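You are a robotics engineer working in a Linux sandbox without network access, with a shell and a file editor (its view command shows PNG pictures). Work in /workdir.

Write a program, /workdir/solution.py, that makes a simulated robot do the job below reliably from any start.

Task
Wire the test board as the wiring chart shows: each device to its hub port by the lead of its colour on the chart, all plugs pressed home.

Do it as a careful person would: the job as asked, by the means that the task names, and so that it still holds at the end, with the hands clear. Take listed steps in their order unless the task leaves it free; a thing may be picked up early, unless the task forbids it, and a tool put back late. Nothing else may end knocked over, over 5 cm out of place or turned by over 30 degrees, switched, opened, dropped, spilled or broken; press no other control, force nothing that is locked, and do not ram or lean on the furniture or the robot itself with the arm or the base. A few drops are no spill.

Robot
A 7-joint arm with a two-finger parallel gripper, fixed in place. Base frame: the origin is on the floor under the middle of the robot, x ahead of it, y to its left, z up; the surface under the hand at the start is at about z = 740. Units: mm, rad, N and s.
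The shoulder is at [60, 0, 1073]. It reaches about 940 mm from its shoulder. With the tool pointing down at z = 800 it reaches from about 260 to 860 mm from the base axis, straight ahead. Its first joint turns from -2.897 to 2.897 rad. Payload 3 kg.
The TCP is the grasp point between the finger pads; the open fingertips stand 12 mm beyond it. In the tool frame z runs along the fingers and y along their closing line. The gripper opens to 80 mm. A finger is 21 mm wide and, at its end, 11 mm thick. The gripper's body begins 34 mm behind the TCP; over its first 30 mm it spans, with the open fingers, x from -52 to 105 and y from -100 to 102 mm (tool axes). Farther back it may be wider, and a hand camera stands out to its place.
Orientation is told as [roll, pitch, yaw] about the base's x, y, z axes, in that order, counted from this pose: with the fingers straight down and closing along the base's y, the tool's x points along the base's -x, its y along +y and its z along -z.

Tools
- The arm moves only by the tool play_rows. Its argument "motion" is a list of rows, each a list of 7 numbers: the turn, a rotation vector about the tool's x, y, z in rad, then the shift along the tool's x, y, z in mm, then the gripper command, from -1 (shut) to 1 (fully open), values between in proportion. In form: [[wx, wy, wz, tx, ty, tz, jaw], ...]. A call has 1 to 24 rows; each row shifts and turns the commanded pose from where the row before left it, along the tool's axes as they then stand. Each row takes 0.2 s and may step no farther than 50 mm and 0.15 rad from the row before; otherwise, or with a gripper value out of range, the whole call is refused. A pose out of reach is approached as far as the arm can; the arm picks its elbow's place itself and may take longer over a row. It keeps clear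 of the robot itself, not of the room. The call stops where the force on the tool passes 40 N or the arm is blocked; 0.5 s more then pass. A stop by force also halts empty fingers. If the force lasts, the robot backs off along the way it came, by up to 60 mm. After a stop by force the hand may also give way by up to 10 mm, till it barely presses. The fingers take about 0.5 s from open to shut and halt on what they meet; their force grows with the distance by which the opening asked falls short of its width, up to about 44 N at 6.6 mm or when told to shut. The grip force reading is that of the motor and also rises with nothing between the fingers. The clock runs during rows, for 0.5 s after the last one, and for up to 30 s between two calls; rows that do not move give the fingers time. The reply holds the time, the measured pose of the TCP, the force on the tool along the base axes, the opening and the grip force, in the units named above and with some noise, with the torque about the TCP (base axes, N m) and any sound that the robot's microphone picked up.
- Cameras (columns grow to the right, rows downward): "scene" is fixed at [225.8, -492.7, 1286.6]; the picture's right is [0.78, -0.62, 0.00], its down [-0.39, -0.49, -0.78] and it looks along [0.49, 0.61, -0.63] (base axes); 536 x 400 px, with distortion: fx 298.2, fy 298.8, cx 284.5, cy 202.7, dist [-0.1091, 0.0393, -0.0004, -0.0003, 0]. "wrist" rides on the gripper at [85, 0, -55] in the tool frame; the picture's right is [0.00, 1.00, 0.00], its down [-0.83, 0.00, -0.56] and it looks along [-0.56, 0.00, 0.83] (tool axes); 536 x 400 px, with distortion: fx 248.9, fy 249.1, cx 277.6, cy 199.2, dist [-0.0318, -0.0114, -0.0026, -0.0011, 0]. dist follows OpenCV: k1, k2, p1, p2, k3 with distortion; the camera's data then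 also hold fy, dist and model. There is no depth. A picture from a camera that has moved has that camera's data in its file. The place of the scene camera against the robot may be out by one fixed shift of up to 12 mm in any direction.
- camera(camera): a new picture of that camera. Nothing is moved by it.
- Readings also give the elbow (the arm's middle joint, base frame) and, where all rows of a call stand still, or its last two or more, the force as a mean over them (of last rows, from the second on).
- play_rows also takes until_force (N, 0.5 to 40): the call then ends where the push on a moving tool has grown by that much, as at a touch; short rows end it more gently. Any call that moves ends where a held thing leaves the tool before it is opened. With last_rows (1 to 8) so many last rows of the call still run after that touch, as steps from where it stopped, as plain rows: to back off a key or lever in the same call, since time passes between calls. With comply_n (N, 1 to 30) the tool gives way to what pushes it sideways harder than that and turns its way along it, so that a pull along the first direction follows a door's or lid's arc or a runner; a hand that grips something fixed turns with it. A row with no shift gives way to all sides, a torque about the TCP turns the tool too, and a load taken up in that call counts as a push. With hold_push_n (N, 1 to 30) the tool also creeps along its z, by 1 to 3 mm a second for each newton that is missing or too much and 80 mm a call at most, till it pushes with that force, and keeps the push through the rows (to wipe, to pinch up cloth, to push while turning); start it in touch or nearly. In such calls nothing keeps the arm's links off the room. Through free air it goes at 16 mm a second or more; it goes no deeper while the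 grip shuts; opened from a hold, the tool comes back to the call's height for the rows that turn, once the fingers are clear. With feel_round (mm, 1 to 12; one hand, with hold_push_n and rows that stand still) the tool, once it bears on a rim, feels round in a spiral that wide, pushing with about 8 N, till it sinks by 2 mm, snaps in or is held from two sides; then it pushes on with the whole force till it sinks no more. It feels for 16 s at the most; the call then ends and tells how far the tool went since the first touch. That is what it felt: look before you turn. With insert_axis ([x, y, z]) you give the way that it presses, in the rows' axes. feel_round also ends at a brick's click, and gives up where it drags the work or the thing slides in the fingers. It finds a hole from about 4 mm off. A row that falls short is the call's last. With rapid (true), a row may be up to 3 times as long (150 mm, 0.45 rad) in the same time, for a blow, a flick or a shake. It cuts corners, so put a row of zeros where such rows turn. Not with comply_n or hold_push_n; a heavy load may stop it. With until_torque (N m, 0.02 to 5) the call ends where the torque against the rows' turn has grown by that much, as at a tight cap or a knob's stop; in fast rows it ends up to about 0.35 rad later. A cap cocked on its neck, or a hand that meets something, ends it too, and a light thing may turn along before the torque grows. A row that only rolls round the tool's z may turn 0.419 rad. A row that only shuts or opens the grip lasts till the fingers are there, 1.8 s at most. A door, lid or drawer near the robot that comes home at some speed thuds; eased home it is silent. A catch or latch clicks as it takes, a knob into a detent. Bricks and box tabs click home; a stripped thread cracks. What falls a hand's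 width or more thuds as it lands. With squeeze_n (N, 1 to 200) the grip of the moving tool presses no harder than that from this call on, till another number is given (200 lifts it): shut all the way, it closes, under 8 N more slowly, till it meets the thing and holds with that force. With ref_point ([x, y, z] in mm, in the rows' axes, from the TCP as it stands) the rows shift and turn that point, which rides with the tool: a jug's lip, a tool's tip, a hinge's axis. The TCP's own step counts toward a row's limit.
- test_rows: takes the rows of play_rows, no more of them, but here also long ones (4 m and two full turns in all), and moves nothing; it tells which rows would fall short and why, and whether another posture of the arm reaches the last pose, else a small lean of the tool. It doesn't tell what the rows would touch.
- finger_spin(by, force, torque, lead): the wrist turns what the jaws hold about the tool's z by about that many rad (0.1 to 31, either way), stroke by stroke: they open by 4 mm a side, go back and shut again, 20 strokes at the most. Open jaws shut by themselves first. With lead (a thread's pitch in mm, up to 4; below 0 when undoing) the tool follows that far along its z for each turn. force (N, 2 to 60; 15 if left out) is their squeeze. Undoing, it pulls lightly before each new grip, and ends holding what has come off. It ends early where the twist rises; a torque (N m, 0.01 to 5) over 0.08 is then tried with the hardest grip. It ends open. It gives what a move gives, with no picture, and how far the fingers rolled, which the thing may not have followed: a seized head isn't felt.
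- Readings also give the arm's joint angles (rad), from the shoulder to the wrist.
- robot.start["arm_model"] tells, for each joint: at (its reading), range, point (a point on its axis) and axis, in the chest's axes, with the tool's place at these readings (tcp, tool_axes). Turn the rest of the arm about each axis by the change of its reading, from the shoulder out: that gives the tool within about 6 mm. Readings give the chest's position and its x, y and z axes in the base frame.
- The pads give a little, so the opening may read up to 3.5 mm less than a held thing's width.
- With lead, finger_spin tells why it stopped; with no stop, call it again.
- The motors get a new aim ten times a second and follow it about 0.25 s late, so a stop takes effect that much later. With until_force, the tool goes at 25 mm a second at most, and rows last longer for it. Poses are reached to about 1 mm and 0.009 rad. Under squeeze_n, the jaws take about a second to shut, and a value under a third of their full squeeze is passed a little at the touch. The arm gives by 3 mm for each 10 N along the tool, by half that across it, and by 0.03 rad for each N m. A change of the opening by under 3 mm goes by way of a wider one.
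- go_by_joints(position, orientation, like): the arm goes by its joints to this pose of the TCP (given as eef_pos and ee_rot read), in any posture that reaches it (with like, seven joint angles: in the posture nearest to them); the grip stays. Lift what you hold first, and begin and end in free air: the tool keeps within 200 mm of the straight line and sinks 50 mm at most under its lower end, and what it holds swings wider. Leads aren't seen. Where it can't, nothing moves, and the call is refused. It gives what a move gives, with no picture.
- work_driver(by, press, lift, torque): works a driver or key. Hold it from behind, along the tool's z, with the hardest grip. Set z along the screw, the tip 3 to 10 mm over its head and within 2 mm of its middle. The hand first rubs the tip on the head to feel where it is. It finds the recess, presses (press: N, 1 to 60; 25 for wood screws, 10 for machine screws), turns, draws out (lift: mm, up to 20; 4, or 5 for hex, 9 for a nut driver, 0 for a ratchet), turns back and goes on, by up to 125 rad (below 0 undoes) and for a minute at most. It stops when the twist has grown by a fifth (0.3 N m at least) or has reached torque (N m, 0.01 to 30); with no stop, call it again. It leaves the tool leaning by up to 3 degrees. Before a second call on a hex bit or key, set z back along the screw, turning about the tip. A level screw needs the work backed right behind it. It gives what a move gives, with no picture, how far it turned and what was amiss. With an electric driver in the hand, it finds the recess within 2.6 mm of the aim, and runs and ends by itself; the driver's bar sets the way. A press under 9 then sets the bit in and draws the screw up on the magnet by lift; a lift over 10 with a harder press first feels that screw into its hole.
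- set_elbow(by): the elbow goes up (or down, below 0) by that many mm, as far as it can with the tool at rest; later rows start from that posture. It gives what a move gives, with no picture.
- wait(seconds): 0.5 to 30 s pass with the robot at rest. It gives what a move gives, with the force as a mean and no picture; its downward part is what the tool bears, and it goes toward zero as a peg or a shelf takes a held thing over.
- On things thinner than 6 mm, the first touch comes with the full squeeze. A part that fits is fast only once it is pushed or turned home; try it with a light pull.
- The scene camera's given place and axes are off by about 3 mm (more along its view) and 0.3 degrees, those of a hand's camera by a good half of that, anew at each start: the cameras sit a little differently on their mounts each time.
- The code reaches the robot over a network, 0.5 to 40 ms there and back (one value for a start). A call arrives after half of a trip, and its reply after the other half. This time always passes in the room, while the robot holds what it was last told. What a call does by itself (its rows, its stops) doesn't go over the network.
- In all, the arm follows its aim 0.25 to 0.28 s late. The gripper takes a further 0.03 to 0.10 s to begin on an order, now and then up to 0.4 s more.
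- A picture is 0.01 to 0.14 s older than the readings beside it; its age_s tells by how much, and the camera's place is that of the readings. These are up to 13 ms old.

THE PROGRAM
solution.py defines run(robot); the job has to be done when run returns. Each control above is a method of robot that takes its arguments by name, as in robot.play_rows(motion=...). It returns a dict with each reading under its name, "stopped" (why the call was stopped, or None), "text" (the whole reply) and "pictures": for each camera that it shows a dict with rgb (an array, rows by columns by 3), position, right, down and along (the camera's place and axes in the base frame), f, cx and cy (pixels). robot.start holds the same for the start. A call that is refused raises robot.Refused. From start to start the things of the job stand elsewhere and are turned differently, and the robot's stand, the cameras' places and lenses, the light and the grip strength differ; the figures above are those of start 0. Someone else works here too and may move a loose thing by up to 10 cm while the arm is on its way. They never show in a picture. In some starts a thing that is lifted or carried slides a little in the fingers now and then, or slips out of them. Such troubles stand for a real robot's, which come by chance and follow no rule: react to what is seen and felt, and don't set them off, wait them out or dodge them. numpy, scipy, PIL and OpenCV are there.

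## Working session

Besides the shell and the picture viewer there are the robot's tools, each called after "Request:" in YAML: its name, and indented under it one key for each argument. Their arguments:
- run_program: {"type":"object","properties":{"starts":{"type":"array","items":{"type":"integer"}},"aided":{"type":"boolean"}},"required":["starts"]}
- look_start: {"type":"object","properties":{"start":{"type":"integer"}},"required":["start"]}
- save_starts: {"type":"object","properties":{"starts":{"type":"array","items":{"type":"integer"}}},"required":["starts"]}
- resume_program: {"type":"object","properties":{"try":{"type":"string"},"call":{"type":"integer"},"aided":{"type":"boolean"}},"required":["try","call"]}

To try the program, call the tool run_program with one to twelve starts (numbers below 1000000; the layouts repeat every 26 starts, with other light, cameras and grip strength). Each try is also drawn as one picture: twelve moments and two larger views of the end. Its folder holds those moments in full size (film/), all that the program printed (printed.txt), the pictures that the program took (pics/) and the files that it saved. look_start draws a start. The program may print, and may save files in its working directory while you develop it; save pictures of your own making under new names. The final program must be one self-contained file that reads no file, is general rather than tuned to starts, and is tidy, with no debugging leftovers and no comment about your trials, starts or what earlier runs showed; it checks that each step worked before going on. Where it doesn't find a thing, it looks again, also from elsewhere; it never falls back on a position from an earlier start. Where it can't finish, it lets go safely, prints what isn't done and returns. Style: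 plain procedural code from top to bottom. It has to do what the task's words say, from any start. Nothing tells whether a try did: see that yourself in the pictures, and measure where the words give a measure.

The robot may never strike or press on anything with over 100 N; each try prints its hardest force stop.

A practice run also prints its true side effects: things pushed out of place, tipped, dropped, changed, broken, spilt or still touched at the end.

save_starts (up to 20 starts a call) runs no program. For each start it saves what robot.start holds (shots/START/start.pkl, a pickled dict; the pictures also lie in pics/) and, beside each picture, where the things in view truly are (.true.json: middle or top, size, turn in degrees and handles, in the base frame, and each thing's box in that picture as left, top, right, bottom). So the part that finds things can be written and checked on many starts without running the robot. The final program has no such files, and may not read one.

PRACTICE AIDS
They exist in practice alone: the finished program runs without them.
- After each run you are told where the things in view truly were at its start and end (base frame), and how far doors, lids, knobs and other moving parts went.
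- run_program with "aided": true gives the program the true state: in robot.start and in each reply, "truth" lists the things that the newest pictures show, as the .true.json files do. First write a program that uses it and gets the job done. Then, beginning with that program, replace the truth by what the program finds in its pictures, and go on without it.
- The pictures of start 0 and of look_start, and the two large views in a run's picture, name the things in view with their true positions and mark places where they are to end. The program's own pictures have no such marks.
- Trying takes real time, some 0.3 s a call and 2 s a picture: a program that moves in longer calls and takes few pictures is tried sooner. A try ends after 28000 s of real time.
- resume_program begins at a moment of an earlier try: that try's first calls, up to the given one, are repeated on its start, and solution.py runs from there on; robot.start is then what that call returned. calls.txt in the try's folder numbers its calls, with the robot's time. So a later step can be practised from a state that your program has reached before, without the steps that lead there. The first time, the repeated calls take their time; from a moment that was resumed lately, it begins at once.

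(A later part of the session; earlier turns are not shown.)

Request:
run_program:
  starts: [4,3,5,8,9,10,11,12]
  aided: true

```text
start 4: the program ran to its end; ended at 683 s after 472 calls; force stops 0; side effects: none; picture: runs/024_start4/film.png
truly, at the start (base frame, mm): red lead middle [283.0, 490.0, 743.0]; red plug middle [142.0, 637.0, 747.0], turned 44.0 degrees; red plug middle [424.0, 343.0, 747.0], turned 44.0 degrees; yellow lead middle [443.0, 422.0, 743.0]; yellow plug middle [296.0, 563.0, 747.0], turned 46.0 degrees; yellow plug middle [590.0, 280.0, 747.0], turned 46.0 degrees; white lead middle [335.0, 386.0, 743.0]; white plug middle [179.0, 518.0, 747.0], turned 50.0 degrees; white plug middle [490.0, 254.0, 747.0], turned 50.0 degrees; blue lead middle [309.0, 501.0, 744.0]; blue plug middle [183.0, 654.0, 747.0], turned 47.0 degrees; blue plug middle [356.0, 313.0, 747.0], turned -10.0 degrees; wiring chart middle [589.0, 669.0, 873.0], turned -45.0 degrees
truly, at the end (base frame, mm): red lead middle [376.0, 657.0, 886.0]; red plug middle [307.0, 703.0, 792.0], turned 112.0 degrees; red plug middle [450.0, 568.0, 792.0], turned -115.0 degrees; yellow lead middle [441.0, 609.0, 891.0]; yellow plug middle [364.0, 646.0, 792.0], turned 110.0 degrees; yellow plug middle [483.0, 535.0, 792.0], turned -113.0 degrees; white lead middle [496.0, 541.0, 888.0]; white plug middle [418.0, 601.0, 792.0], turned 114.0 degrees; white plug middle [562.0, 448.0, 792.0], turned -113.0 degrees; blue lead middle [441.0, 422.0, 777.0]; blue plug middle [516.0, 503.0, 792.0], turned -67.0 degrees; blue plug middle [274.0, 332.0, 747.0], turned -68.0 degrees; wiring chart middle [589.0, 669.0, 873.0], turned -45.0 degrees
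Not done: no plug is known to sit home in LAMP

start 3: the program ran to its end; ended at 665 s after 487 calls; force stops 0; side effects: none; picture: runs/024_start3/film.png
truly, at the start (base frame, mm): red lead middle [347.0, 492.0, 743.0]; red plug middle [204.0, 637.0, 747.0], turned 45.0 degrees; red plug middle [492.0, 348.0, 747.0], turned 45.0 degrees; yellow lead middle [445.0, 503.0, 743.0]; yellow plug middle [301.0, 647.0, 747.0], turned 45.0 degrees; yellow plug middle [588.0, 358.0, 747.0], turned 45.0 degrees; white lead middle [292.0, 445.0, 743.0]; white plug middle [152.0, 593.0, 747.0], turned 43.0 degrees; white plug middle [432.0, 297.0, 747.0], turned 43.0 degrees; blue lead middle [313.0, 580.0, 743.0]; blue plug middle [176.0, 732.0, 747.0], turned 42.0 degrees; blue plug middle [449.0, 429.0, 747.0], turned 42.0 degrees
truly, at the end (base frame, mm): red lead middle [385.0, 715.0, 892.0]; red plug middle [307.0, 774.0, 792.0], turned 115.0 degrees; red plug middle [451.0, 638.0, 792.0], turned -110.0 degrees; yellow lead middle [422.0, 687.0, 849.0]; yellow plug middle [364.0, 717.0, 792.0], turned 67.0 degrees; yellow plug middle [483.0, 606.0, 792.0], turned -143.0 degrees; white lead middle [497.0, 614.0, 887.0]; white plug middle [418.0, 671.0, 792.0], turned 111.0 degrees; white plug middle [562.0, 519.0, 792.0], turned -112.0 degrees; blue lead middle [572.0, 539.0, 895.0]; blue plug middle [515.0, 573.0, 792.0], turned 112.0 degrees; blue plug middle [618.0, 462.0, 792.0], turned -112.0 degrees; suction cup middle [151.0, 803.0, 753.0], turned 45.0 degrees; buffer sleeve middle [71.0, 742.0, 752.0], turned 45.0 degrees; suction cup middle [107.0, 848.0, 753.0], turned 45.0 degrees; buffer sleeve middle [28.0, 785.0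, 752.0], turned 45.0 degrees
The board is wired.

start 5: the program ran to its end; ended at 786 s after 530 calls; force stops 1, the hardest at 40 N; side effects: none; picture: runs/024_start5/film.png
truly, at the start (base frame, mm): red lead middle [498.0, 392.0, 743.0]; red plug middle [342.0, 522.0, 747.0], turned 50.0 degrees; red plug middle [655.0, 262.0, 747.0], turned 50.0 degrees; yellow lead middle [557.0, 434.0, 743.0]; yellow plug middle [406.0, 571.0, 747.0], turned 48.0 degrees; yellow plug middle [708.0, 297.0, 747.0], turned 48.0 degrees; white lead middle [474.0, 335.0, 743.0]; white plug middle [309.0, 454.0, 747.0], turned 54.0 degrees; white plug middle [640.0, 216.0, 747.0], turned 54.0 degrees; blue lead middle [428.0, 481.0, 743.0]; blue plug middle [273.0, 613.0, 747.0], turned 49.0 degrees; blue plug middle [582.0, 348.0, 747.0], turned 49.0 degrees
truly, at the end (base frame, mm): red lead middle [458.0, 644.0, 893.0]; red plug middle [378.0, 703.0, 792.0], turned 65.0 degrees; red plug middle [521.0, 568.0, 792.0], turned -113.0 degrees; yellow lead middle [528.0, 567.0, 824.0]; yellow plug middle [434.0, 646.0, 792.0], turned 156.0 degrees; yellow plug middle [554.0, 536.0, 792.0], turned -159.0 degrees; white lead middle [566.0, 539.0, 888.0]; white plug middle [489.0, 600.0, 792.0], turned 112.0 degrees; white plug middle [632.0, 448.0, 792.0], turned -112.0 degrees; blue lead middle [605.0, 482.0, 844.0]; blue plug middle [586.0, 503.0, 792.0], turned 112.0 degrees; blue plug middle [688.0, 393.0, 793.0], turned -109.0 degrees; suction cup middle [222.0, 733.0, 753.0], turned 45.0 degrees; buffer sleeve middle [141.0, 672.0, 752.0], turned 45.0 degrees; suction cup middle [177.0, 777.0, 753.0], turned 45.0 degrees; buffer sleeve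 middle [99.0, 714.0, 752.0], turned 45.0 degrees
The board is wired.

start 8: the program ran to its end; ended at 909 s after 648 calls; force stops 0; side effects: none; picture: runs/024_start8/film.png
truly, at the start (base frame, mm): red lead middle [390.0, 377.0, 743.0]; red plug middle [233.0, 507.0, 747.0], turned 51.0 degrees; red plug middle [548.0, 248.0, 747.0], turned 50.0 degrees; yellow lead middle [421.0, 488.0, 743.0]; yellow plug middle [290.0, 644.0, 747.0], turned 40.0 degrees; yellow plug middle [552.0, 331.0, 747.0], turned 40.0 degrees; white lead middle [278.0, 405.0, 743.0]; white plug middle [122.0, 537.0, 747.0], turned 50.0 degrees; white plug middle [433.0, 273.0, 747.0], turned 50.0 degrees; blue lead middle [304.0, 552.0, 743.0]; blue plug middle [171.0, 706.0, 747.0], turned 41.0 degrees; blue plug middle [438.0, 398.0, 747.0], turned 41.0 degrees; buffer sleeve middle [35.0, 707.0, 752.0], turned 45.0 degrees; buffer sleeve middle [-7.0, 750.0, 752.0], turned 45.0 degrees; suction cup middle [116.0, 768.0, 753.0], turned 45.0 degrees; buffer sleeve middle [-49.0, 792.0, 752.0], turned 45.0 degrees
truly, at the end (base frame, mm): red lead middle [352.0, 679.0, 893.0]; red plug middle [271.0, 738.0, 792.0], turned 68.0 degrees; red plug middle [415.0, 603.0, 792.0], turned -115.0 degrees; yellow lead middle [401.0, 660.0, 885.0]; yellow plug middle [328.0, 681.0, 792.0], turned 68.0 degrees; yellow plug middle [447.0, 570.0, 792.0], turned -114.0 degrees; white lead middle [462.0, 580.0, 886.0]; white plug middle [382.0, 635.0, 793.0], turned 112.0 degrees; white plug middle [526.0, 484.0, 792.0], turned -112.0 degrees; blue lead middle [499.0, 514.0, 834.0]; blue plug middle [481.0, 539.0, 793.0], turned 68.0 degrees; blue plug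 middle [583.0, 427.0, 792.0], turned -156.0 degrees; suction cup middle [116.0, 768.0, 753.0], turned 45.0 degrees; buffer sleeve middle [35.0, 707.0, 752.0], turned 45.0 degrees; suction cup middle [71.0, 812.0, 753.0], turned 45.0 degrees; buffer sleeve middle [-7.0, 750.0, 752.0], turned 45.0 degrees
The board is wired.

start 9: the program ran to its end; ended at 824 s after 586 calls; force stops 0; side effects: none; picture: runs/024_start9/film.png
truly, at the start (base frame, mm): red lead middle [510.0, 384.0, 743.0]; red plug middle [349.0, 509.0, 747.0], turned 53.0 degrees; red plug middle [672.0, 260.0, 747.0], turned 53.0 degrees; yellow lead middle [495.0, 506.0, 743.0]; yellow plug middle [349.0, 649.0, 747.0], turned 45.0 degrees; yellow plug middle [640.0, 363.0, 747.0], turned 45.0 degrees; white lead middle [377.0, 421.0, 743.0]; white plug middle [231.0, 564.0, 747.0], turned 46.0 degrees; white plug middle [522.0, 279.0, 747.0], turned 46.0 degrees; blue lead middle [461.0, 440.0, 743.0]; blue plug middle [302.0, 568.0, 747.0], turned 51.0 degrees; blue plug middle [622.0, 316.0, 747.0], turned 55.0 degrees; buffer sleeve middle [142.0, 672.0, 752.0], turned 45.0 degrees; buffer sleeve middle [99.0, 714.0, 752.0], turned 45.0 degrees; suction cup middle [222.0, 733.0, 753.0], turned 45.0 degrees
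truly, at the end (base frame, mm): red lead middle [463.0, 645.0, 891.0]; red plug middle [377.0, 702.0, 792.0], turned 22.0 degrees; red plug middle [521.0, 568.0, 792.0], turned -112.0 degrees; yellow lead middle [497.0, 597.0, 895.0]; yellow plug middle [434.0, 646.0, 792.0], turned 161.0 degrees; yellow plug middle [554.0, 535.0, 792.0], turned 158.0 degrees; white lead middle [564.0, 538.0, 889.0]; white plug middle [489.0, 601.0, 792.0], turned 113.0 degrees; white plug middle [632.0, 448.0, 792.0], turned -112.0 degrees; blue lead middle [649.0, 450.0, 897.0]; blue plug middle [586.0, 503.0, 792.0], turned 67.0 degrees; blue plug middle [688.0, 391.0, 793.0], turned -157.0 degrees; wiring chart middle [733.0, 661.0, 873.0], turned -58.0 degrees
The board is wired.

start 10: the program ran to its end; ended at 1235 s after 836 calls; force stops 0; side effects: none; picture: runs/024_start10/film.png
truly, at the start (base frame, mm): red lead middle [609.0, 408.0, 743.0]; red plug middle [424.0, 492.0, 747.0], turned 71.0 degrees; red plug middle [787.0, 308.0, 747.0], turned 59.0 degrees; yellow lead middle [577.0, 428.0, 744.0]; yellow plug middle [458.0, 590.0, 747.0], turned 45.0 degrees; yellow plug middle [711.0, 280.0, 747.0], turned 55.0 degrees; white lead middle [393.0, 463.0, 743.0]; white plug middle [274.0, 627.0, 747.0], turned 36.0 degrees; white plug middle [513.0, 298.0, 747.0], turned 36.0 degrees; blue lead middle [521.0, 421.0, 743.0]; blue plug middle [380.0, 568.0, 747.0], turned 45.0 degrees; blue plug middle [662.0, 274.0, 747.0], turned 44.0 degrees
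truly, at the end (base frame, mm): red lead middle [544.0, 613.0, 813.0]; red plug middle [449.0, 703.0, 792.0], turned 159.0 degrees; red plug middle [592.0, 568.0, 792.0], turned -112.0 degrees; yellow lead middle [473.0, 495.0, 799.0]; yellow plug middle [504.0, 645.0, 794.0], turned 158.0 degrees; yellow plug middle [404.0, 323.0, 725.0], turned 111.0 degrees; white lead middle [638.0, 553.0, 879.0]; white plug middle [559.0, 600.0, 792.0], turned 156.0 degrees; white plug middle [703.0, 448.0, 792.0], turned -112.0 degrees; blue lead middle [714.0, 487.0, 836.0]; blue plug middle [657.0, 503.0, 792.0], turned 67.0 degrees; blue plug middle [759.0, 392.0, 793.0], turned -112.0 degrees; suction cup middle [293.0, 733.0, 753.0], turned 45.0 degrees; buffer sleeve middle [212.0, 672.0, 752.0], turned 45.0 degrees; suction cup middle [248.0, 777.0, 753.0], turned 45.0 degrees; buffer sleeve middle [170.0, 714.0, 752.0], turned 45.0 degrees
Not done: no plug is known to sit home in port 3

start 11: the program ran to its end; ended at 712 s after 525 calls; force stops 0; side effects: none; picture: runs/024_start11/film.png
truly, at the start (base frame, mm): red lead middle [546.0, 396.0, 743.0]; red plug middle [398.0, 536.0, 747.0], turned 47.0 degrees; red plug middle [694.0, 256.0, 747.0], turned 47.0 degrees; yellow lead middle [567.0, 497.0, 743.0]; yellow plug middle [421.0, 639.0, 747.0], turned 46.0 degrees; yellow plug middle [713.0, 354.0, 747.0], turned 46.0 degrees; white lead middle [402.0, 400.0, 743.0]; white plug middle [260.0, 547.0, 747.0], turned 44.0 degrees; white plug middle [543.0, 254.0, 747.0], turned 44.0 degrees; blue lead middle [429.0, 529.0, 743.0]; blue plug middle [277.0, 665.0, 747.0], turned 48.0 degrees; blue plug middle [581.0,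 394.0, 747.0], turned 48.0 degrees
truly, at the end (base frame, mm): red lead middle [532.0, 645.0, 892.0]; red plug middle [448.0, 703.0, 792.0], turned 66.0 degrees; red plug middle [591.0, 567.0, 792.0], turned -112.0 degrees; yellow lead middle [587.0, 601.0, 892.0]; yellow plug middle [505.0, 647.0, 792.0], turned 67.0 degrees; yellow plug middle [624.0, 535.0, 792.0], turned -155.0 degrees; white lead middle [639.0, 545.0, 886.0]; white plug middle [559.0, 600.0, 792.0], turned 134.0 degrees; white plug middle [703.0, 448.0, 792.0], turned -112.0 degrees; blue lead middle [715.0, 474.0, 892.0]; blue plug middle [657.0, 503.0, 792.0], turned 112.0 degrees; blue plug middle [759.0, 392.0, 792.0], turned -112.0 degrees; wiring chart middle [814.0, 668.0, 873.0], turned -28.0 degrees
The board is wired.

start 12: the program ran to its end; ended at 775 s after 558 calls; force stops 0; side effects: none; picture: runs/024_start12/film.png
truly, at the start (base frame, mm): red lead middle [255.0, 509.0, 744.0]; red plug middle [108.0, 650.0, 747.0], turned 47.0 degrees; red plug middle [404.0, 370.0, 748.0], turned 43.0 degrees; yellow lead middle [319.0, 579.0, 743.0]; yellow plug middle [181.0, 728.0, 747.0], turned 43.0 degrees; yellow plug middle [457.0, 429.0, 747.0], turned 43.0 degrees; white lead middle [175.0, 524.0, 743.0]; white plug middle [30.0, 667.0, 747.0], turned 45.0 degrees; white plug middle [320.0, 381.0, 747.0], turned 45.0 degrees; blue lead middle [329.0, 455.0, 743.0]; blue plug middle [220.0, 627.0, 747.0], turned 32.0 degrees; blue plug middle [438.0, 283.0, 747.0], turned 32.0 degrees
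truly, at the end (base frame, mm): red lead middle [322.0, 720.0, 890.0]; red plug middle [236.0, 773.0, 792.0], turned 67.0 degrees; red plug middle [380.0, 639.0, 792.0], turned -112.0 degrees; yellow lead middle [362.0, 684.0, 889.0]; yellow plug middle [292.0, 717.0, 792.0], turned 158.0 degrees; yellow plug middle [412.0, 606.0, 792.0], turned -159.0 degrees; white lead middle [395.0, 617.0, 815.0]; white plug middle [346.0, 671.0, 793.0], turned 69.0 degrees; white plug middle [490.0, 519.0, 793.0], turned -65.0 degrees; blue lead middle [500.0, 538.0, 895.0]; blue plug middle [445.0, 573.0, 792.0], turned 113.0 degrees; blue plug middle [547.0, 462.0, 792.0], turned -110.0 degrees; suction cup middle [81.0, 803.0, 753.0], turned 45.0 degrees; buffer sleeve middle [0.0, 742.0, 752.0], turned 45.0 degrees; suction cup middle [36.0, 848.0, 753.0], turned 45.0 degrees; buffer sleeve middle [-42.0, 785.0, 752.0], turned 45.0 degrees
The board is wired.
```

```bash
cd /workdir && ls && wc -l src/*.py && cat src/a_head.py src/b_geom.py src/c_motion.py
```

```text
base.py
brief.sh
cam.py
dbg.py
dev.py
e1.py
e2.py
e3.py
e4.py
e5.py
e6.py
e7.py
e8.py
ed.py
hook.py
kin.py
lg.sh
mk.sh
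montage.py
p_board.py
pics
probe.py
res.py
runs
sh.py
shots
show.py
showtag.py
solution.py
src
src_014
src_019
start0
t_acc.py
t_board.py
t_board2.py
t_board3.py
t_col.py
t_cross.py
t_hand.py
t_held.py
t_held2.py
t_held3.py
t_lay.py
t_plan.py
t_plug.py
t_seat.py
t_seat2.py
t_seat3.py
t_seat4.py
t_touch.py
t_white.py
v
   45 src/a_head.py
   89 src/b_geom.py
  141 src/c_motion.py
  153 src/d_board.py
  173 src/e_plug.py
   33 src/f_hand.py
  228 src/g_plan.py
  301 src/h_job.py
 1163 total
"""Wire the test board as its chart shows, guided by the wrist camera and by touch."""
import itertools

import cv2
import numpy as np
from scipy.optimize import least_squares
from scipy.spatial.transform import Rotation

UP = np.array([0.0, 0.0, 1.0])
FINGERS_DOWN = np.diag([-1.0, 1.0, -1.0])
SHOULDER = np.array([60.0, 0.0, 1073.0])
CAMERA = np.array([85.0, 0.0, -55.0])

# The board's frame: u to the right, v to the back, h up from the table; mm.
BOX_TOP = 36.5
DEVICES = ("STOP", "GATE", "VALVE", "LAMP")
SOCKETS = {"STOP": (-220, -6), "GATE": (-140, -6), "port 1": (-69, 0), "port 2": (-23, 0),
           "port 3": (23, 0), "port 4": (69, 0), "VALVE": (140, -6), "LAMP": (220, -6)}
COLOURS = ("red", "yellow", "blue", "white")

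# A plug, along its axis from its middle.
PLUG_RADIUS = 7.4
PLUG_TIP = 26.0
SEATED = 52.0           # height of its middle when it sits home
HOME = 1.0              # by how much it may be seen higher

GRIP_PITCH = 48.0       # of the plug against the tool's x, for plugging in
LEAD_SPAN = 400.0       # from plug to plug of a loose lead
TETHER_SPAN = 280.0     # from a seated plug to the other one on the table
TOW_SPAN = 515.0        # from a plug that is to be towed off the board to the other one's new place
# Ways of the plug's tip to a hole: straight down, then ways that push a cable off it to the front or to the back.
SWEEPS = (((0, 0, 3),), ((0, 11, 14), (0, 11, 2.5), (0, -30, 2.5), (0, 0, 3)),
          ((0, -30, 14), (0, -30, 2.5), (0, 11, 2.5), (0, 0, 3)))
CHART_ROWS = (205, 149, 93, 37)

TABLE_HEIGHT = 740.0
TRAVEL_HEIGHT = 200.0
CARRY_HEIGHT = 95.0
# Camera places in the board's frame: u, v, h, the tool's lean and its turn.
BOARD_VIEWS = ((120, -120, 250, 20, 80), (-120, -120, 250, 20, -80), (-90, -130, 130, -36), (90, -130, 130, -36))
SOCKET_VIEWS = tuple((u, -185, 95, -38) for u in (-180, -55, 55, 180))
SURVEY_VIEWS = ((-130, -170, 340, 14), (0, -210, 370, 8), (130, -170, 340, 14))
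SEARCH_VIEWS = ((-330, -170, 320, 14), (-190, -70, 260, 22), (0, -60, 260, 24), (190, -70, 260, 22), (330, -170, 320, 14))

state = {}


# ---------------------------------------------------------------- geometry

def unit(v):
    return v / np.maximum(np.linalg.norm(v, axis=-1, keepdims=True), 1e-9)


def heading(degrees, pitch=0.0):
    a, b = np.broadcast_arrays(np.radians(degrees), np.radians(pitch))
    return np.stack([np.cos(a) * np.cos(b), np.sin(a) * np.cos(b), np.sin(b)], -1)


def azimuth(v):
    return np.degrees(np.arctan2(v[..., 1], v[..., 0]))


def angle(a, b):
    return np.degrees(np.arccos(np.clip(np.sum(unit(a) * unit(b), -1), -1, 1)))


def tool_axes(yaw, lean, roll=0.0):
    """The tool's axes as columns; a positive lean raises the camera's side."""
    return Rotation.from_euler("ZYX", np.stack(np.broadcast_arrays(yaw, lean, roll), -1), degrees=True).as_matrix() @ FINGERS_DOWN


def board_axes(yaw):
    return np.array([heading(yaw - 90), heading(yaw), UP])


def from_board(*uvh):
    return state["origin"] + np.stack(np.broadcast_arrays(*uvh), -1) @ board_axes(state["yaw"])


def to_board(points):
    return (points - state["origin"]) @ board_axes(state["yaw"]).T


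def project(view, points):
    x, y, depth = np.tensordot(view["axes"], points - view["position"], (1, -1))
    depth = np.maximum(depth, 1e-3)
    x, y = x / depth, y / depth
    k1, k2, p1, p2, k3 = view["dist"]
    r2 = np.minimum(x * x + y * y, 3.0)
    radial = 1 + r2 * (k1 + r2 * (k2 + r2 * k3))
    column = view["f"] * (x * radial + 2 * p1 * x * y + p2 * (r2 + 2 * x * x)) + view["cx"]
    row = view["fy"] * (y * radial + p1 * (r2 + 2 * y * y) + 2 * p2 * x * y) + view["cy"]
    return np.stack([column, row], -1)


def sight_line(view, pixel):
    lens = np.array([[view["f"], 0, view["cx"]], [0, view["fy"], view["cy"]], [0, 0, 1]])
    flat = cv2.undistortPoints(np.array([[pixel]], float), lens, np.array(view["dist"], float))
    return unit(np.append(flat, 1.0) @ view["axes"])


def sample(image, pixels, outside=0):
    """The image's values at a two-dimensional array of pixel positions."""
    return cv2.remap(image, pixels.astype(np.float32), None, cv2.INTER_LINEAR,
                     borderMode=cv2.BORDER_CONSTANT, borderValue=outside)


def grid(across, down):
    return np.meshgrid(np.arange(*across, dtype=float), np.arange(*down, dtype=float))


def correlate(image, template, noise=8.0):
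    """Normalised correlation that stays low on blank ground."""
    template = ((template - template.mean()) / template.std()).astype(np.float32)
    h, w = template.shape
    image = image - image.mean()
    mean, square = (cv2.boxFilter(a, -1, (w, h), anchor=(0, 0))[:1 - h, :1 - w] for a in (image, image * image))
    spread = np.sqrt(np.maximum(square - mean * mean, 0) + noise ** 2)
    return cv2.matchTemplate(image, template / template.size, cv2.TM_CCORR) / spread


def climb(score, start, spread, rounds=7, batch=160):
    """Random search for the best score near start; the spread shrinks to that of the best trials."""
    random = np.random.default_rng(0)
    best, factor = np.array(start, float), np.diag(spread)
    middle = best
    for _ in range(rounds):
        trials = np.vstack([best, middle, middle + random.standard_normal((batch, len(best))) @ factor])
        scores = score(trials)
        top = trials[np.argsort(-scores)[:batch // 8]]
        best, middle = top[0], top.mean(0)
        scatter = 0.75 * np.cov(top.T) + 0.25 * factor.T @ factor
        factor = np.linalg.cholesky(scatter + 1e-9 * np.eye(len(best))).T
    return best, scores.max()


# ---------------------------------------------------------------- moving and looking

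def note(reply):
    state["tcp"] = np.array(reply["eef_pos"], float)
    state["tool"] = Rotation.from_euler("xyz", reply["ee_rot"]).as_matrix() @ FINGERS_DOWN
    state["opening"] = reply["opening"]
    state["joints"] = reply["joint angles"]
    state["force"] = np.linalg.norm(reply["ft_force"])
    state["doubt"] |= "pop" in reply["text"]
    return reply


def tool_angles(position, tool):
    """Yaw, lean and roll; the yaw is counted through the range that the last joint covers."""
    yaw, lean, roll = Rotation.from_matrix(tool @ FINGERS_DOWN).as_euler("ZYX", degrees=True)
    gap = azimuth(position - SHOULDER) - 135
    return np.array([(yaw - gap) % 360 + gap, lean, roll])


def rows_through(poses, step, turn):
    rows, position, tool = [], state["tcp"], state["tool"]
    for goal, goal_tool in poses:
        start, first, last = position, tool_angles(position, tool), tool_angles(goal, goal_tool)
        count = int(max(np.linalg.norm(goal - start) / step, np.radians(np.linalg.norm(last - first)) / turn)) + 1
        for share in np.arange(1, count + 1) / count:
            ahead, turned = start + share * (goal - start), tool_axes(*(first + share * (last - first)))
            spin = Rotation.from_matrix(tool.T @ turned).as_rotvec()
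            rows.append(np.r_[spin, tool.T @ (ahead - position), state["jaw"]].tolist())
            position, tool = ahead, turned
    return rows


def arrived(position, tool):
    return np.linalg.norm(state["tcp"] - position) < 6 and abs(state["tool"] - tool).max() < 0.05


def move(robot, poses, step=45.0, **options):
    """Moves through the poses; tells whether it got to the last one."""
    for way in (poses, poses[-1:]):
        rows = rows_through(way, step, 0.13)
        for i in range(0, len(rows), 24):
            if note(robot.play_rows(motion=rows[i:i + 24], **options))["stopped"]:
                return False
        if arrived(*poses[-1]):
            return True
        if state["force"] > 10:
            return False
        say("   off", robot.n, state["tcp"] - poses[-1][0], abs(state["tool"] - poses[-1][1]).max(), robot.q)
    return False


def settle(robot, position, tool):
    """Takes out what a move left of its error, unless the hand bears on something; tells whether it is there."""
    for _ in range(3):
        if np.linalg.norm(state["tcp"] - position) > 0.6 and state["force"] < 5:
            note(robot.play_rows(motion=rows_through([(position, tool)], 10, 0.13)))
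    return arrived(position, tool)


def set_jaws(robot, opening):
    state["jaw"] = opening / 40 - 1
    note(robot.play_rows(motion=[[0, 0, 0, 0, 0, 0, state["jaw"]]] * 3))


def at_height(position, height):
    return np.array([position[0], position[1], state["origin"][2] + height])


def overhang(tcps, tools, sockets):
    """For each hand pose, how far the palm reaches back in among the cables that rise from these sockets."""
    corners = np.array(list(itertools.product((-41, 33), (-101, -50, 0, 50, 101), (-35, -90))))
    u, v, _ = np.moveaxis(to_board(tcps[:, None] + corners @ tools.transpose(0, 2, 1)), 2, 0)
    places = [SOCKETS[socket][0] for socket in sockets]
    among = (u > min(places, default=np.inf) - 60) & (u < max(places, default=0) + 60)
    return (among * np.maximum(v + 45, 0)).max(1)


def way_up(height):
    """Out from under the cables, then up to that height."""
    start, tool = state["tcp"], state["tool"]
    _, v, h = to_board(start)
    if v < -45 and h < TRAVEL_HEIGHT - 30:
        start = start - overhang(start[None], tool[None], state["seated"]) * heading(state["yaw"])
    return [(start, tool), (at_height(start, max(height, h)), tool)]


def route(position, tool, height):
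    """Up to that height, the turn well before the board, across, and down to the pose."""
    poses = [(state["tcp"], state["tool"]), *way_up(height)]
    above = at_height(position, max(height, to_board(position)[2]))
    turning = abs(tool - state["tool"]).max() > 0.4
    leave, arrive = (p - turning * max(to_board(p)[1] + 150, 0) * heading(state["yaw"]) for p in (poses[-1][0], above))
    poses += [(leave, state["tool"]), (arrive, tool), (above, tool), (position, tool)]
    return [poses[i] for i in range(1, 7) if i == 4 or np.linalg.norm(poses[i][0] - poses[i - 1][0]) > 1]


def reachable(robot, poses):
    return robot.test_rows(motion=rows_through(poses, 250.0, 0.6))["text"].startswith("every row is in reach")


def unwind(robot):
    """Takes the arm by its joints to a plain posture before the board, as leaning back can wind the wrist up."""
    u, v, _ = to_board(state["tcp"])
    move(robot, route(from_board(u, min(v, -160), TRAVEL_HEIGHT + 20), state["tool"], TRAVEL_HEIGHT))
    position, yaw = from_board(np.clip(u, -130, 130), -160, 300), np.radians(state["yaw"])
    bearing = np.radians(azimuth(position - SHOULDER))
    try:
        note(robot.go_by_joints(position=position.tolist(), orientation=[0, 0, yaw],
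                                like=[bearing, 0.1, 0, 2.0, 0, 1.0, bearing - yaw]))
    except robot.Refused as refusal:
        print("The wrist could not be unwound:", refusal)


def look(robot):
    """A wrist picture taken at rest, with the camera's corrected place."""
    note(robot.wait(seconds=0.5))
    view = dict(robot.camera(camera="wrist")["pictures"]["wrist"], tcp=state["tcp"], tool=state["tool"])
    view["position"] = np.array(view["position"], float)
    view["axes"] = np.array([view["right"], view["down"], view["along"]], float)
    view["grey"] = view["rgb"].astype(np.float32).mean(2)
    column, row = grid((view["grey"].shape[1],), (view["grey"].shape[0],))
    between_fingers = (abs(column - view["cx"]) < 1.15 * state["opening"] - 4) & (row < view["cy"] + 175)
    view["open"] = ((row < view["cy"] + 62) | between_fingers).astype(np.float32)
    return corrected(view, state["camera error"])


def look_from(robot, u, v, h, lean, turn=0, height=TRAVEL_HEIGHT):
    """A picture with the camera at that place in the board's frame."""
    tool = tool_axes(state["yaw"] + turn, lean)
    position = from_board(u, v, h) - tool @ CAMERA
    if abs(state["joints"][4]) > 2.2 or (lean > 0 and state["joints"][5] < 0.6):
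        unwind(robot)
    move(robot, route(position, tool, height))
    return look(robot)


def in_turn(places):
    """The camera places, beginning on the side where the hand is."""
    return sorted(places, reverse=bool(to_board(state["tcp"])[0] > 0))
```

```bash
cd /workdir && cat src/g_plan.py
```

```text
# ---------------------------------------------------------------- maps and plans

MAP_U, MAP_V = grid((-560, 561, 2), (-440, 441, 2))


def on_map(layer, points):
    return sample(layer, (to_board(points)[..., :2] - (MAP_U[0, 0], MAP_V[0, 0])) / 2)


def widen(layer, mm):
    return cv2.dilate(layer, cv2.getStructuringElement(cv2.MORPH_ELLIPSE, (mm + 1, mm + 1)))


def distance_from(mask):
    return 2 * np.minimum(cv2.distanceTransform((~mask).astype(np.uint8), cv2.DIST_L2, 5), 500)


def map_board(seated):
    """A map of the heights of the board, its devices, the seated plugs and the chart."""
    heights = 6.0 * ((abs(MAP_U) < 271) & (MAP_V > -51) & (MAP_V < 67))
    heights[(abs(MAP_U) < 95) & (abs(MAP_V) < 32)] = BOX_TOP
    for (u, _), fitting in zip(map(SOCKETS.get, DEVICES), (60, 54, 58, 66)):
        heights[(abs(MAP_U - u) < 28) & (MAP_V > -37) & (MAP_V < 51)] = BOX_TOP
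        heights[(abs(MAP_U - u) < 19) & (MAP_V > 15) & (MAP_V < 52)] = fitting
    for u, v in map(SOCKETS.get, seated):
        heights[np.hypot(MAP_U - u, MAP_V - v) < 8] = 90
    u, v, yaw = state["chart"]
    across, back = (heading(yaw + a)[0] * (MAP_U - u) + heading(yaw + a)[1] * (MAP_V - v) for a in (0, 90))
    return np.maximum(heights, (abs(across) < 215) * np.clip(1.73 * (back + 8), 0, 275)).astype(np.float32)


def map_plugs(plugs):
    heights = np.zeros(MAP_U.shape, np.float32)
    beads = [(*to_board(plug["middle"] + s * plug["axis"]), radius) for plug in plugs
             for s, radius in ((-22, 4), (-10, 7), (-3, 7), (4, 7), (11, 7), (22, 4))]
    for u, v, h, radius in sorted(beads, key=lambda bead: bead[2] + bead[3]):
        cv2.circle(heights, (round(4 * (u - MAP_U[0, 0])), round(4 * (v - MAP_V[0, 0]))), 4 * radius + 2, h + radius, -1, shift=3)
    return heights


def map_table(views, board, plugs):
    """Maps of the heights of all that must not be touched, of the way to the table's edge and of each cable."""
    pixels = [project(view, from_board(MAP_U, MAP_V, 3.0)) for view in views]
    seen = np.array([sample(view["open"], p) > 0.9 for view, p in zip(views, pixels)])

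    def layers(shade):
        return np.sort([sample(shades(view)[shade], p) * s for view, p, s in zip(views, pixels, seen)], 0)

    bare = layers("table")[-1] > 0.5
    count, patches, stats, _ = cv2.connectedComponentsWithStats(bare.astype(np.uint8))
    wide = np.isin(patches, 1 + np.flatnonzero(stats[1:count, cv2.CC_STAT_AREA] > 1500))
    top = cv2.fillConvexPoly(np.zeros(bare.shape, np.uint8), cv2.convexHull(np.argwhere(wide)[:, ::-1]), 1) > 0
    covered = top & ~bare & seen.any(0) & ~((abs(MAP_U) < 280) & (MAP_V > -62)) & (widen(map_plugs(plugs), 4) == 0)
    bulky = distance_from(distance_from(~covered) > 9.5) < 13
    cables = {colour: layers(colour)[-2] * (top & ~bulky & ((abs(MAP_U) > 300) | (MAP_V < -42))) for colour in COLOURS}
    cables["white"] *= widen(board, 4) == 0
    return {"solid": np.maximum(board, np.float32(32) * bulky), "edge": distance_from(~top), "cables": cables}


def lies_over(upper, lower):
    """How clearly one cable's map fills a gap in the other's."""
    points = np.argwhere(upper > 0.6)[:, None, ::-1]
    if len(points) == 0:
        return 0.0
    ways = heading(np.arange(0, 180, 6))[:, :2]
    ends = [np.min([sample(lower, points + k * ways) for k in (-far, -near, near, far)], 0).max(1)
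            for near, far in ((3.5, 5.5), (7, 9), (11, 13))]
    gap = np.max(ends, 0) - sample(widen(lower, 2), points)[:, 0]
    return float(gap.max())


def clutter(maps, plugs, own):
    """Heights of the other leads' cables and of all loose plugs but this one."""
    cables = np.max([maps["cables"][colour] for colour in COLOURS if colour != own["colour"]], 0) > 0.5
    cables &= widen(map_plugs([own]), 2) == 0
    return np.maximum(np.float32(5) * cables, map_plugs([plug for plug in plugs if plug is not own]))


def hand_points(opening):
    """Points on the fingers, with the way they close, and on the rest of the hand; in the tool's axes."""
    fingers = [(x, side * y, z) for x in (-10.5, 0, 10.5) for side in (-1, 1) for z in (12, 2)
               for y in (min(9, opening), opening / 2, opening / 2 + 5.5, opening / 2 + 11.5)]
    fingers += [(x, side * (opening / 2 + y), z) for x in (-11.8, 0, 11.8) for side in (-1, 1)
                for y, z in ((15, -4), (22, -8), (22, -12), (23, -17), (26, -25), (30, -33))]
    body = [(x, y, z) for x, z in ((-33, -35), (-11, -35), (11, -35), (33, -35), (-38, -50), (-38, -70), (-38, -95), (33, -65))
            for y in range(-100, 101, 20)]
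    body += [(-43, y, z) for y in (-65, -45, 45, 65) for z in (-44, -70, -95)]
    body += [(x, y, z) for x, z in ((-52, -49), (-52, -75), (-52, -100), (65, -47), (85, -47), (103, -45))
             for y in (-24, 0, 24)]
    body += [(*(55 * heading(a)[:2]), z) for a in range(0, 360, 30) for z in (-110, -160, -210, -260)]
    return np.array(fingers, float), np.array(body, float)


def headroom(layer, tcps, tools, points):
    """For each hand pose, the least height of the points over the map."""
    placed = tcps[:, None] + points @ tools.transpose(0, 2, 1)
    return (placed[..., 2] - state["origin"][2] - on_map(layer, placed)).min(1)


def grip_places(middle, axis, tools, along, depth):
    """The TCPs with which the fingertips reach that deep past the plug's axis."""
    inward = unit(tools[..., 2] - (tools[..., 2] @ axis)[..., None] * axis)
    corner = 12 * np.sum(tools[..., 2] * inward, -1) + 10.5 * abs(np.sum(tools[..., 0] * inward, -1))
    return middle + np.multiply.outer(along, axis) + (depth - corner)[..., None] * inward


def suits_arm(tcps, tools, margin=0.0):
    """Whether the wrist is within the arm's reach and the hand's yaw within the last joint's range."""
    flange = tcps - 207 * tools[..., 2] - SHOULDER
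    along = np.sum(flange * tools[..., 2], -1)
    wrist = np.hypot(along, np.sqrt(np.sum(flange * flange, -1) - along * along) - 88)
    return (wrist < 705 - margin) & (abs(wrist_twist(tcps, tools)) < 150 - margin)


def wrist_twist(tcps, tools):
    """Degrees from the middle of the last joint's range."""
    return (azimuth(tools[..., 1]) - azimuth(tcps - SHOULDER) + 45) % 360 - 180


def beside_board(middles, margin=0):
    """Whether a plug there can only be gripped with the palm over the sockets."""
    u, v, _ = to_board(middles).T
    return (abs(u) < 305 + margin) & (v > -112 - margin)


def rate_poses(maps, plugs, plug, tcps, tools, opening, margin=2):
    """For each pose of the hand at the plug, a cost for what it comes close to; endless where it is barred."""
    fingers, body = hand_points(opening)
    soft = clutter(maps, plugs, plug)
    free = (suits_arm(tcps, tools) & (headroom(widen(maps["solid"], margin), tcps, tools, fingers) > -0.3)
            & (headroom(widen(maps["solid"], 8), tcps, tools, body) > 2))
    snag = np.minimum(headroom(soft, tcps, tools, fingers), 0) + np.minimum(headroom(widen(soft, 8), tcps, tools, body) - 3, 0)
    costs = abs(wrist_twist(tcps, tools)) / 30 + overhang(tcps, tools, state["seated"]) - 12 * snag
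    for colour, place, tool in state["tried"]:
        if colour == plug["colour"] and np.linalg.norm(place - plug["middle"]) < 12:
            costs += 25 + 45 * (abs(tools - tool).max((1, 2)) < 0.25)
    return np.where(free, costs, np.inf)


def plan_grips(maps, plugs, plug):
    """Ways to take the plug. A slanted grip serves to plug it in, any other only to lay it elsewhere."""
    axis, dip = plug["axis"], 90 - angle(plug["axis"], -UP)
    rolls = (0, -2, 2) + tuple(range(-170, 180, 20)) * int(dip > 30)
    slanted = [(180, min(GRIP_PITCH - less - dip, 52), roll, -4.5, 6.7) for less in (0, 4) for roll in rolls]
    plain = itertools.product((0, 180), (0, 18, 32, -12, -26), (0, -7, 7, -13, 13, -19, 19, -30, 30), (-3, 7, -9),
                              (6.7, 5, 3.5, 2))
    flip, lean, roll, along, depth = np.array(slanted + list(plain), float).T
    direct = (np.arange(len(flip)) < len(slanted)) & (abs(lean + dip - GRIP_PITCH) < 6)
    tools = Rotation.from_rotvec(np.radians(roll)[:, None] * axis).as_matrix() @ tool_axes(azimuth(axis) + flip, lean)
    tcps = grip_places(plug["middle"], axis, tools, along, depth)
    base = (np.where(direct, 0, 40) + abs(lean - direct * lean[0]) / 4 + abs(roll * np.cos(np.radians(dip))) / 3
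            + abs(along + 3) / 2 + 7 * (6.7 - depth))
    grips = []
    for opening in (32, 21):
        costs = base + (32 - opening) / 3 + rate_poses(maps, plugs, plug, tcps, tools, opening)
        grips += [{"cost": costs[i], "tcp": tcps[i], "tool": tools[i], "opening": opening, "depth": depth[i],
                   "direct": direct[i]} for i in np.flatnonzero(costs < np.inf)]
    return grips


def plan_drags(maps, plugs, plug):
    """Ways to draw the plug off the board with shut fingers: raked from behind, or rolled under the fingertips."""
    back = unit(np.cross(UP, plug["axis"]))
    back *= np.sign(back @ heading(state["yaw"]))
    if back @ heading(state["yaw"]) < 0.5 or not beside_board(plug["middle"]):
        return []
    drags = []
    for cost, lean, behind, rise, way in ((58, -28, 10, 0, 65), (60, -14, 10, 0, 65), (62, 0, 10, 0, 65),
                                          (76, -28, 6, 4.5, 65), (66, 0, -2, PLUG_RADIUS, 36)):
        tool = tool_axes(azimuth(back), lean)
        tcp = plug["middle"] + behind * back + rise * UP - tool @ (10.5, 0, 12)
        cost += rate_poses(maps, plugs, plug, tcp[None], tool[None], 0, margin=0)[0]
        if cost < np.inf and headroom(maps["solid"], tcp[None] - way * back, tool[None], np.vstack(hand_points(0))) > 0:
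            drags.append({"cost": cost, "tcp": tcp, "tool": tool, "opening": 0, "direct": False, "way": way})
    return drags


def plan_spots(maps, plugs, plug, socket, anchor, span):
    """Free places and bearings, best first, to lay the plug for a slanted grip; its cable leads to the anchor."""
    u, v, veer = (a.ravel() for a in np.meshgrid(np.arange(-320, 321, 12), np.arange(-300, -99, 8), np.arange(-60, 61, 20)))
    middles = from_board(u, v, PLUG_RADIUS)
    length = np.linalg.norm((middles - anchor)[:, :2], axis=1)
    bearings = azimuth(middles - anchor) + veer
    keep = (length < span + 10) & (length > span - 170) & suits_arm(middles + 9 * UP, tool_axes(bearings + 180, GRIP_PITCH), 20)
    middles, length, bearings, veer = middles[keep], length[keep], bearings[keep], veer[keep]
    if len(middles) == 0:
        return []
    turns = Rotation.from_euler("z", bearings, degrees=True).as_matrix()
    slant = tool_axes(180, GRIP_PITCH)
    tcps = middles + turns @ grip_places(np.zeros(3), heading(0), slant, -4.5, 6.7)
    spine = middles[:, None] + np.array([-45, -30, -15, 0, 15, 28])[:, None] * heading(bearings)[:, None]
    soft = clutter(maps, plugs, plug)
    room = (on_map(distance_from(soft > 0), spine) + (20, 14, 0, 0, 6, 12)).min(1)
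    costs = (2 * np.maximum(36 - room, 0) + 3 * np.maximum(35 - on_map(maps["edge"], spine).min(1), 0)
             + abs(length - span + 35) / 4 + abs(veer) / 3 + np.linalg.norm(middles - plug["middle"], axis=1) / 12)
    costs += 30 * (headroom(widen(soft, 12), tcps, turns @ slant, hand_points(32)[1]) < 2)
    costs += overhang(tcps, turns @ slant, SOCKETS) + 100 * beside_board(middles, 12)
    if span == TETHER_SPAN:
        costs += angle(heading(bearings), from_board(*SOCKETS[socket], 0) - anchor) / 3
    for place in state["spots used"]:
        costs += 40 * (np.linalg.norm(middles - place, axis=1) < 40)
    for margin, fine in ((10, 500), (26, 20), (40, 8)):
        costs += fine * (headroom(widen(maps["solid"], margin), tcps, turns @ slant, np.vstack(hand_points(32))) < 0)
    return [(middles[i], bearings[i]) for i in np.argsort(costs)[:60] if costs[i] < 500]


def plan_socket(plugs, plug, wiring):
    """A cost and the socket for this plug, then where its cable leads and how far.

    The other end should be left lying well, and the ends must not cross: that twists the cable into a low loop.
    """
    free = [socket for socket in wiring if wiring[socket] == plug["colour"] and socket not in state["seated"]]
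    if len(free) == 1:
        taken = next(socket for socket in state["seated"] if wiring[socket] == plug["colour"])
        return 0.0, free[0], from_board(*SOCKETS[taken], 0), TETHER_SPAN
    others = [other["middle"] for other in plugs if other["colour"] == plug["colour"] and other is not plug]
    anchor = (others or [plug["middle"] - 380 * plug["axis"]])[0]
    end, options = to_board(anchor)[:2], []
    for socket, other in itertools.permutations(free):
        hole = np.array(SOCKETS[socket])
        span = np.linalg.norm(end - hole)
        dragged_to = hole + (end - hole) * min((TETHER_SPAN + 25) / span, 1)
        crossed = (hole[0] - SOCKETS[other][0]) * (to_board(plug["middle"])[0] - end[0]) < 0
        cost = max((TETHER_SPAN - span) / 4, (span - TETHER_SPAN) / 10) + max(dragged_to[1] + 150, 0) / 2 + 150 * crossed
        options.append((cost, socket))
    return *min(options), anchor, TOW_SPAN if others and beside_board(anchor, -35) else LEAD_SPAN
```

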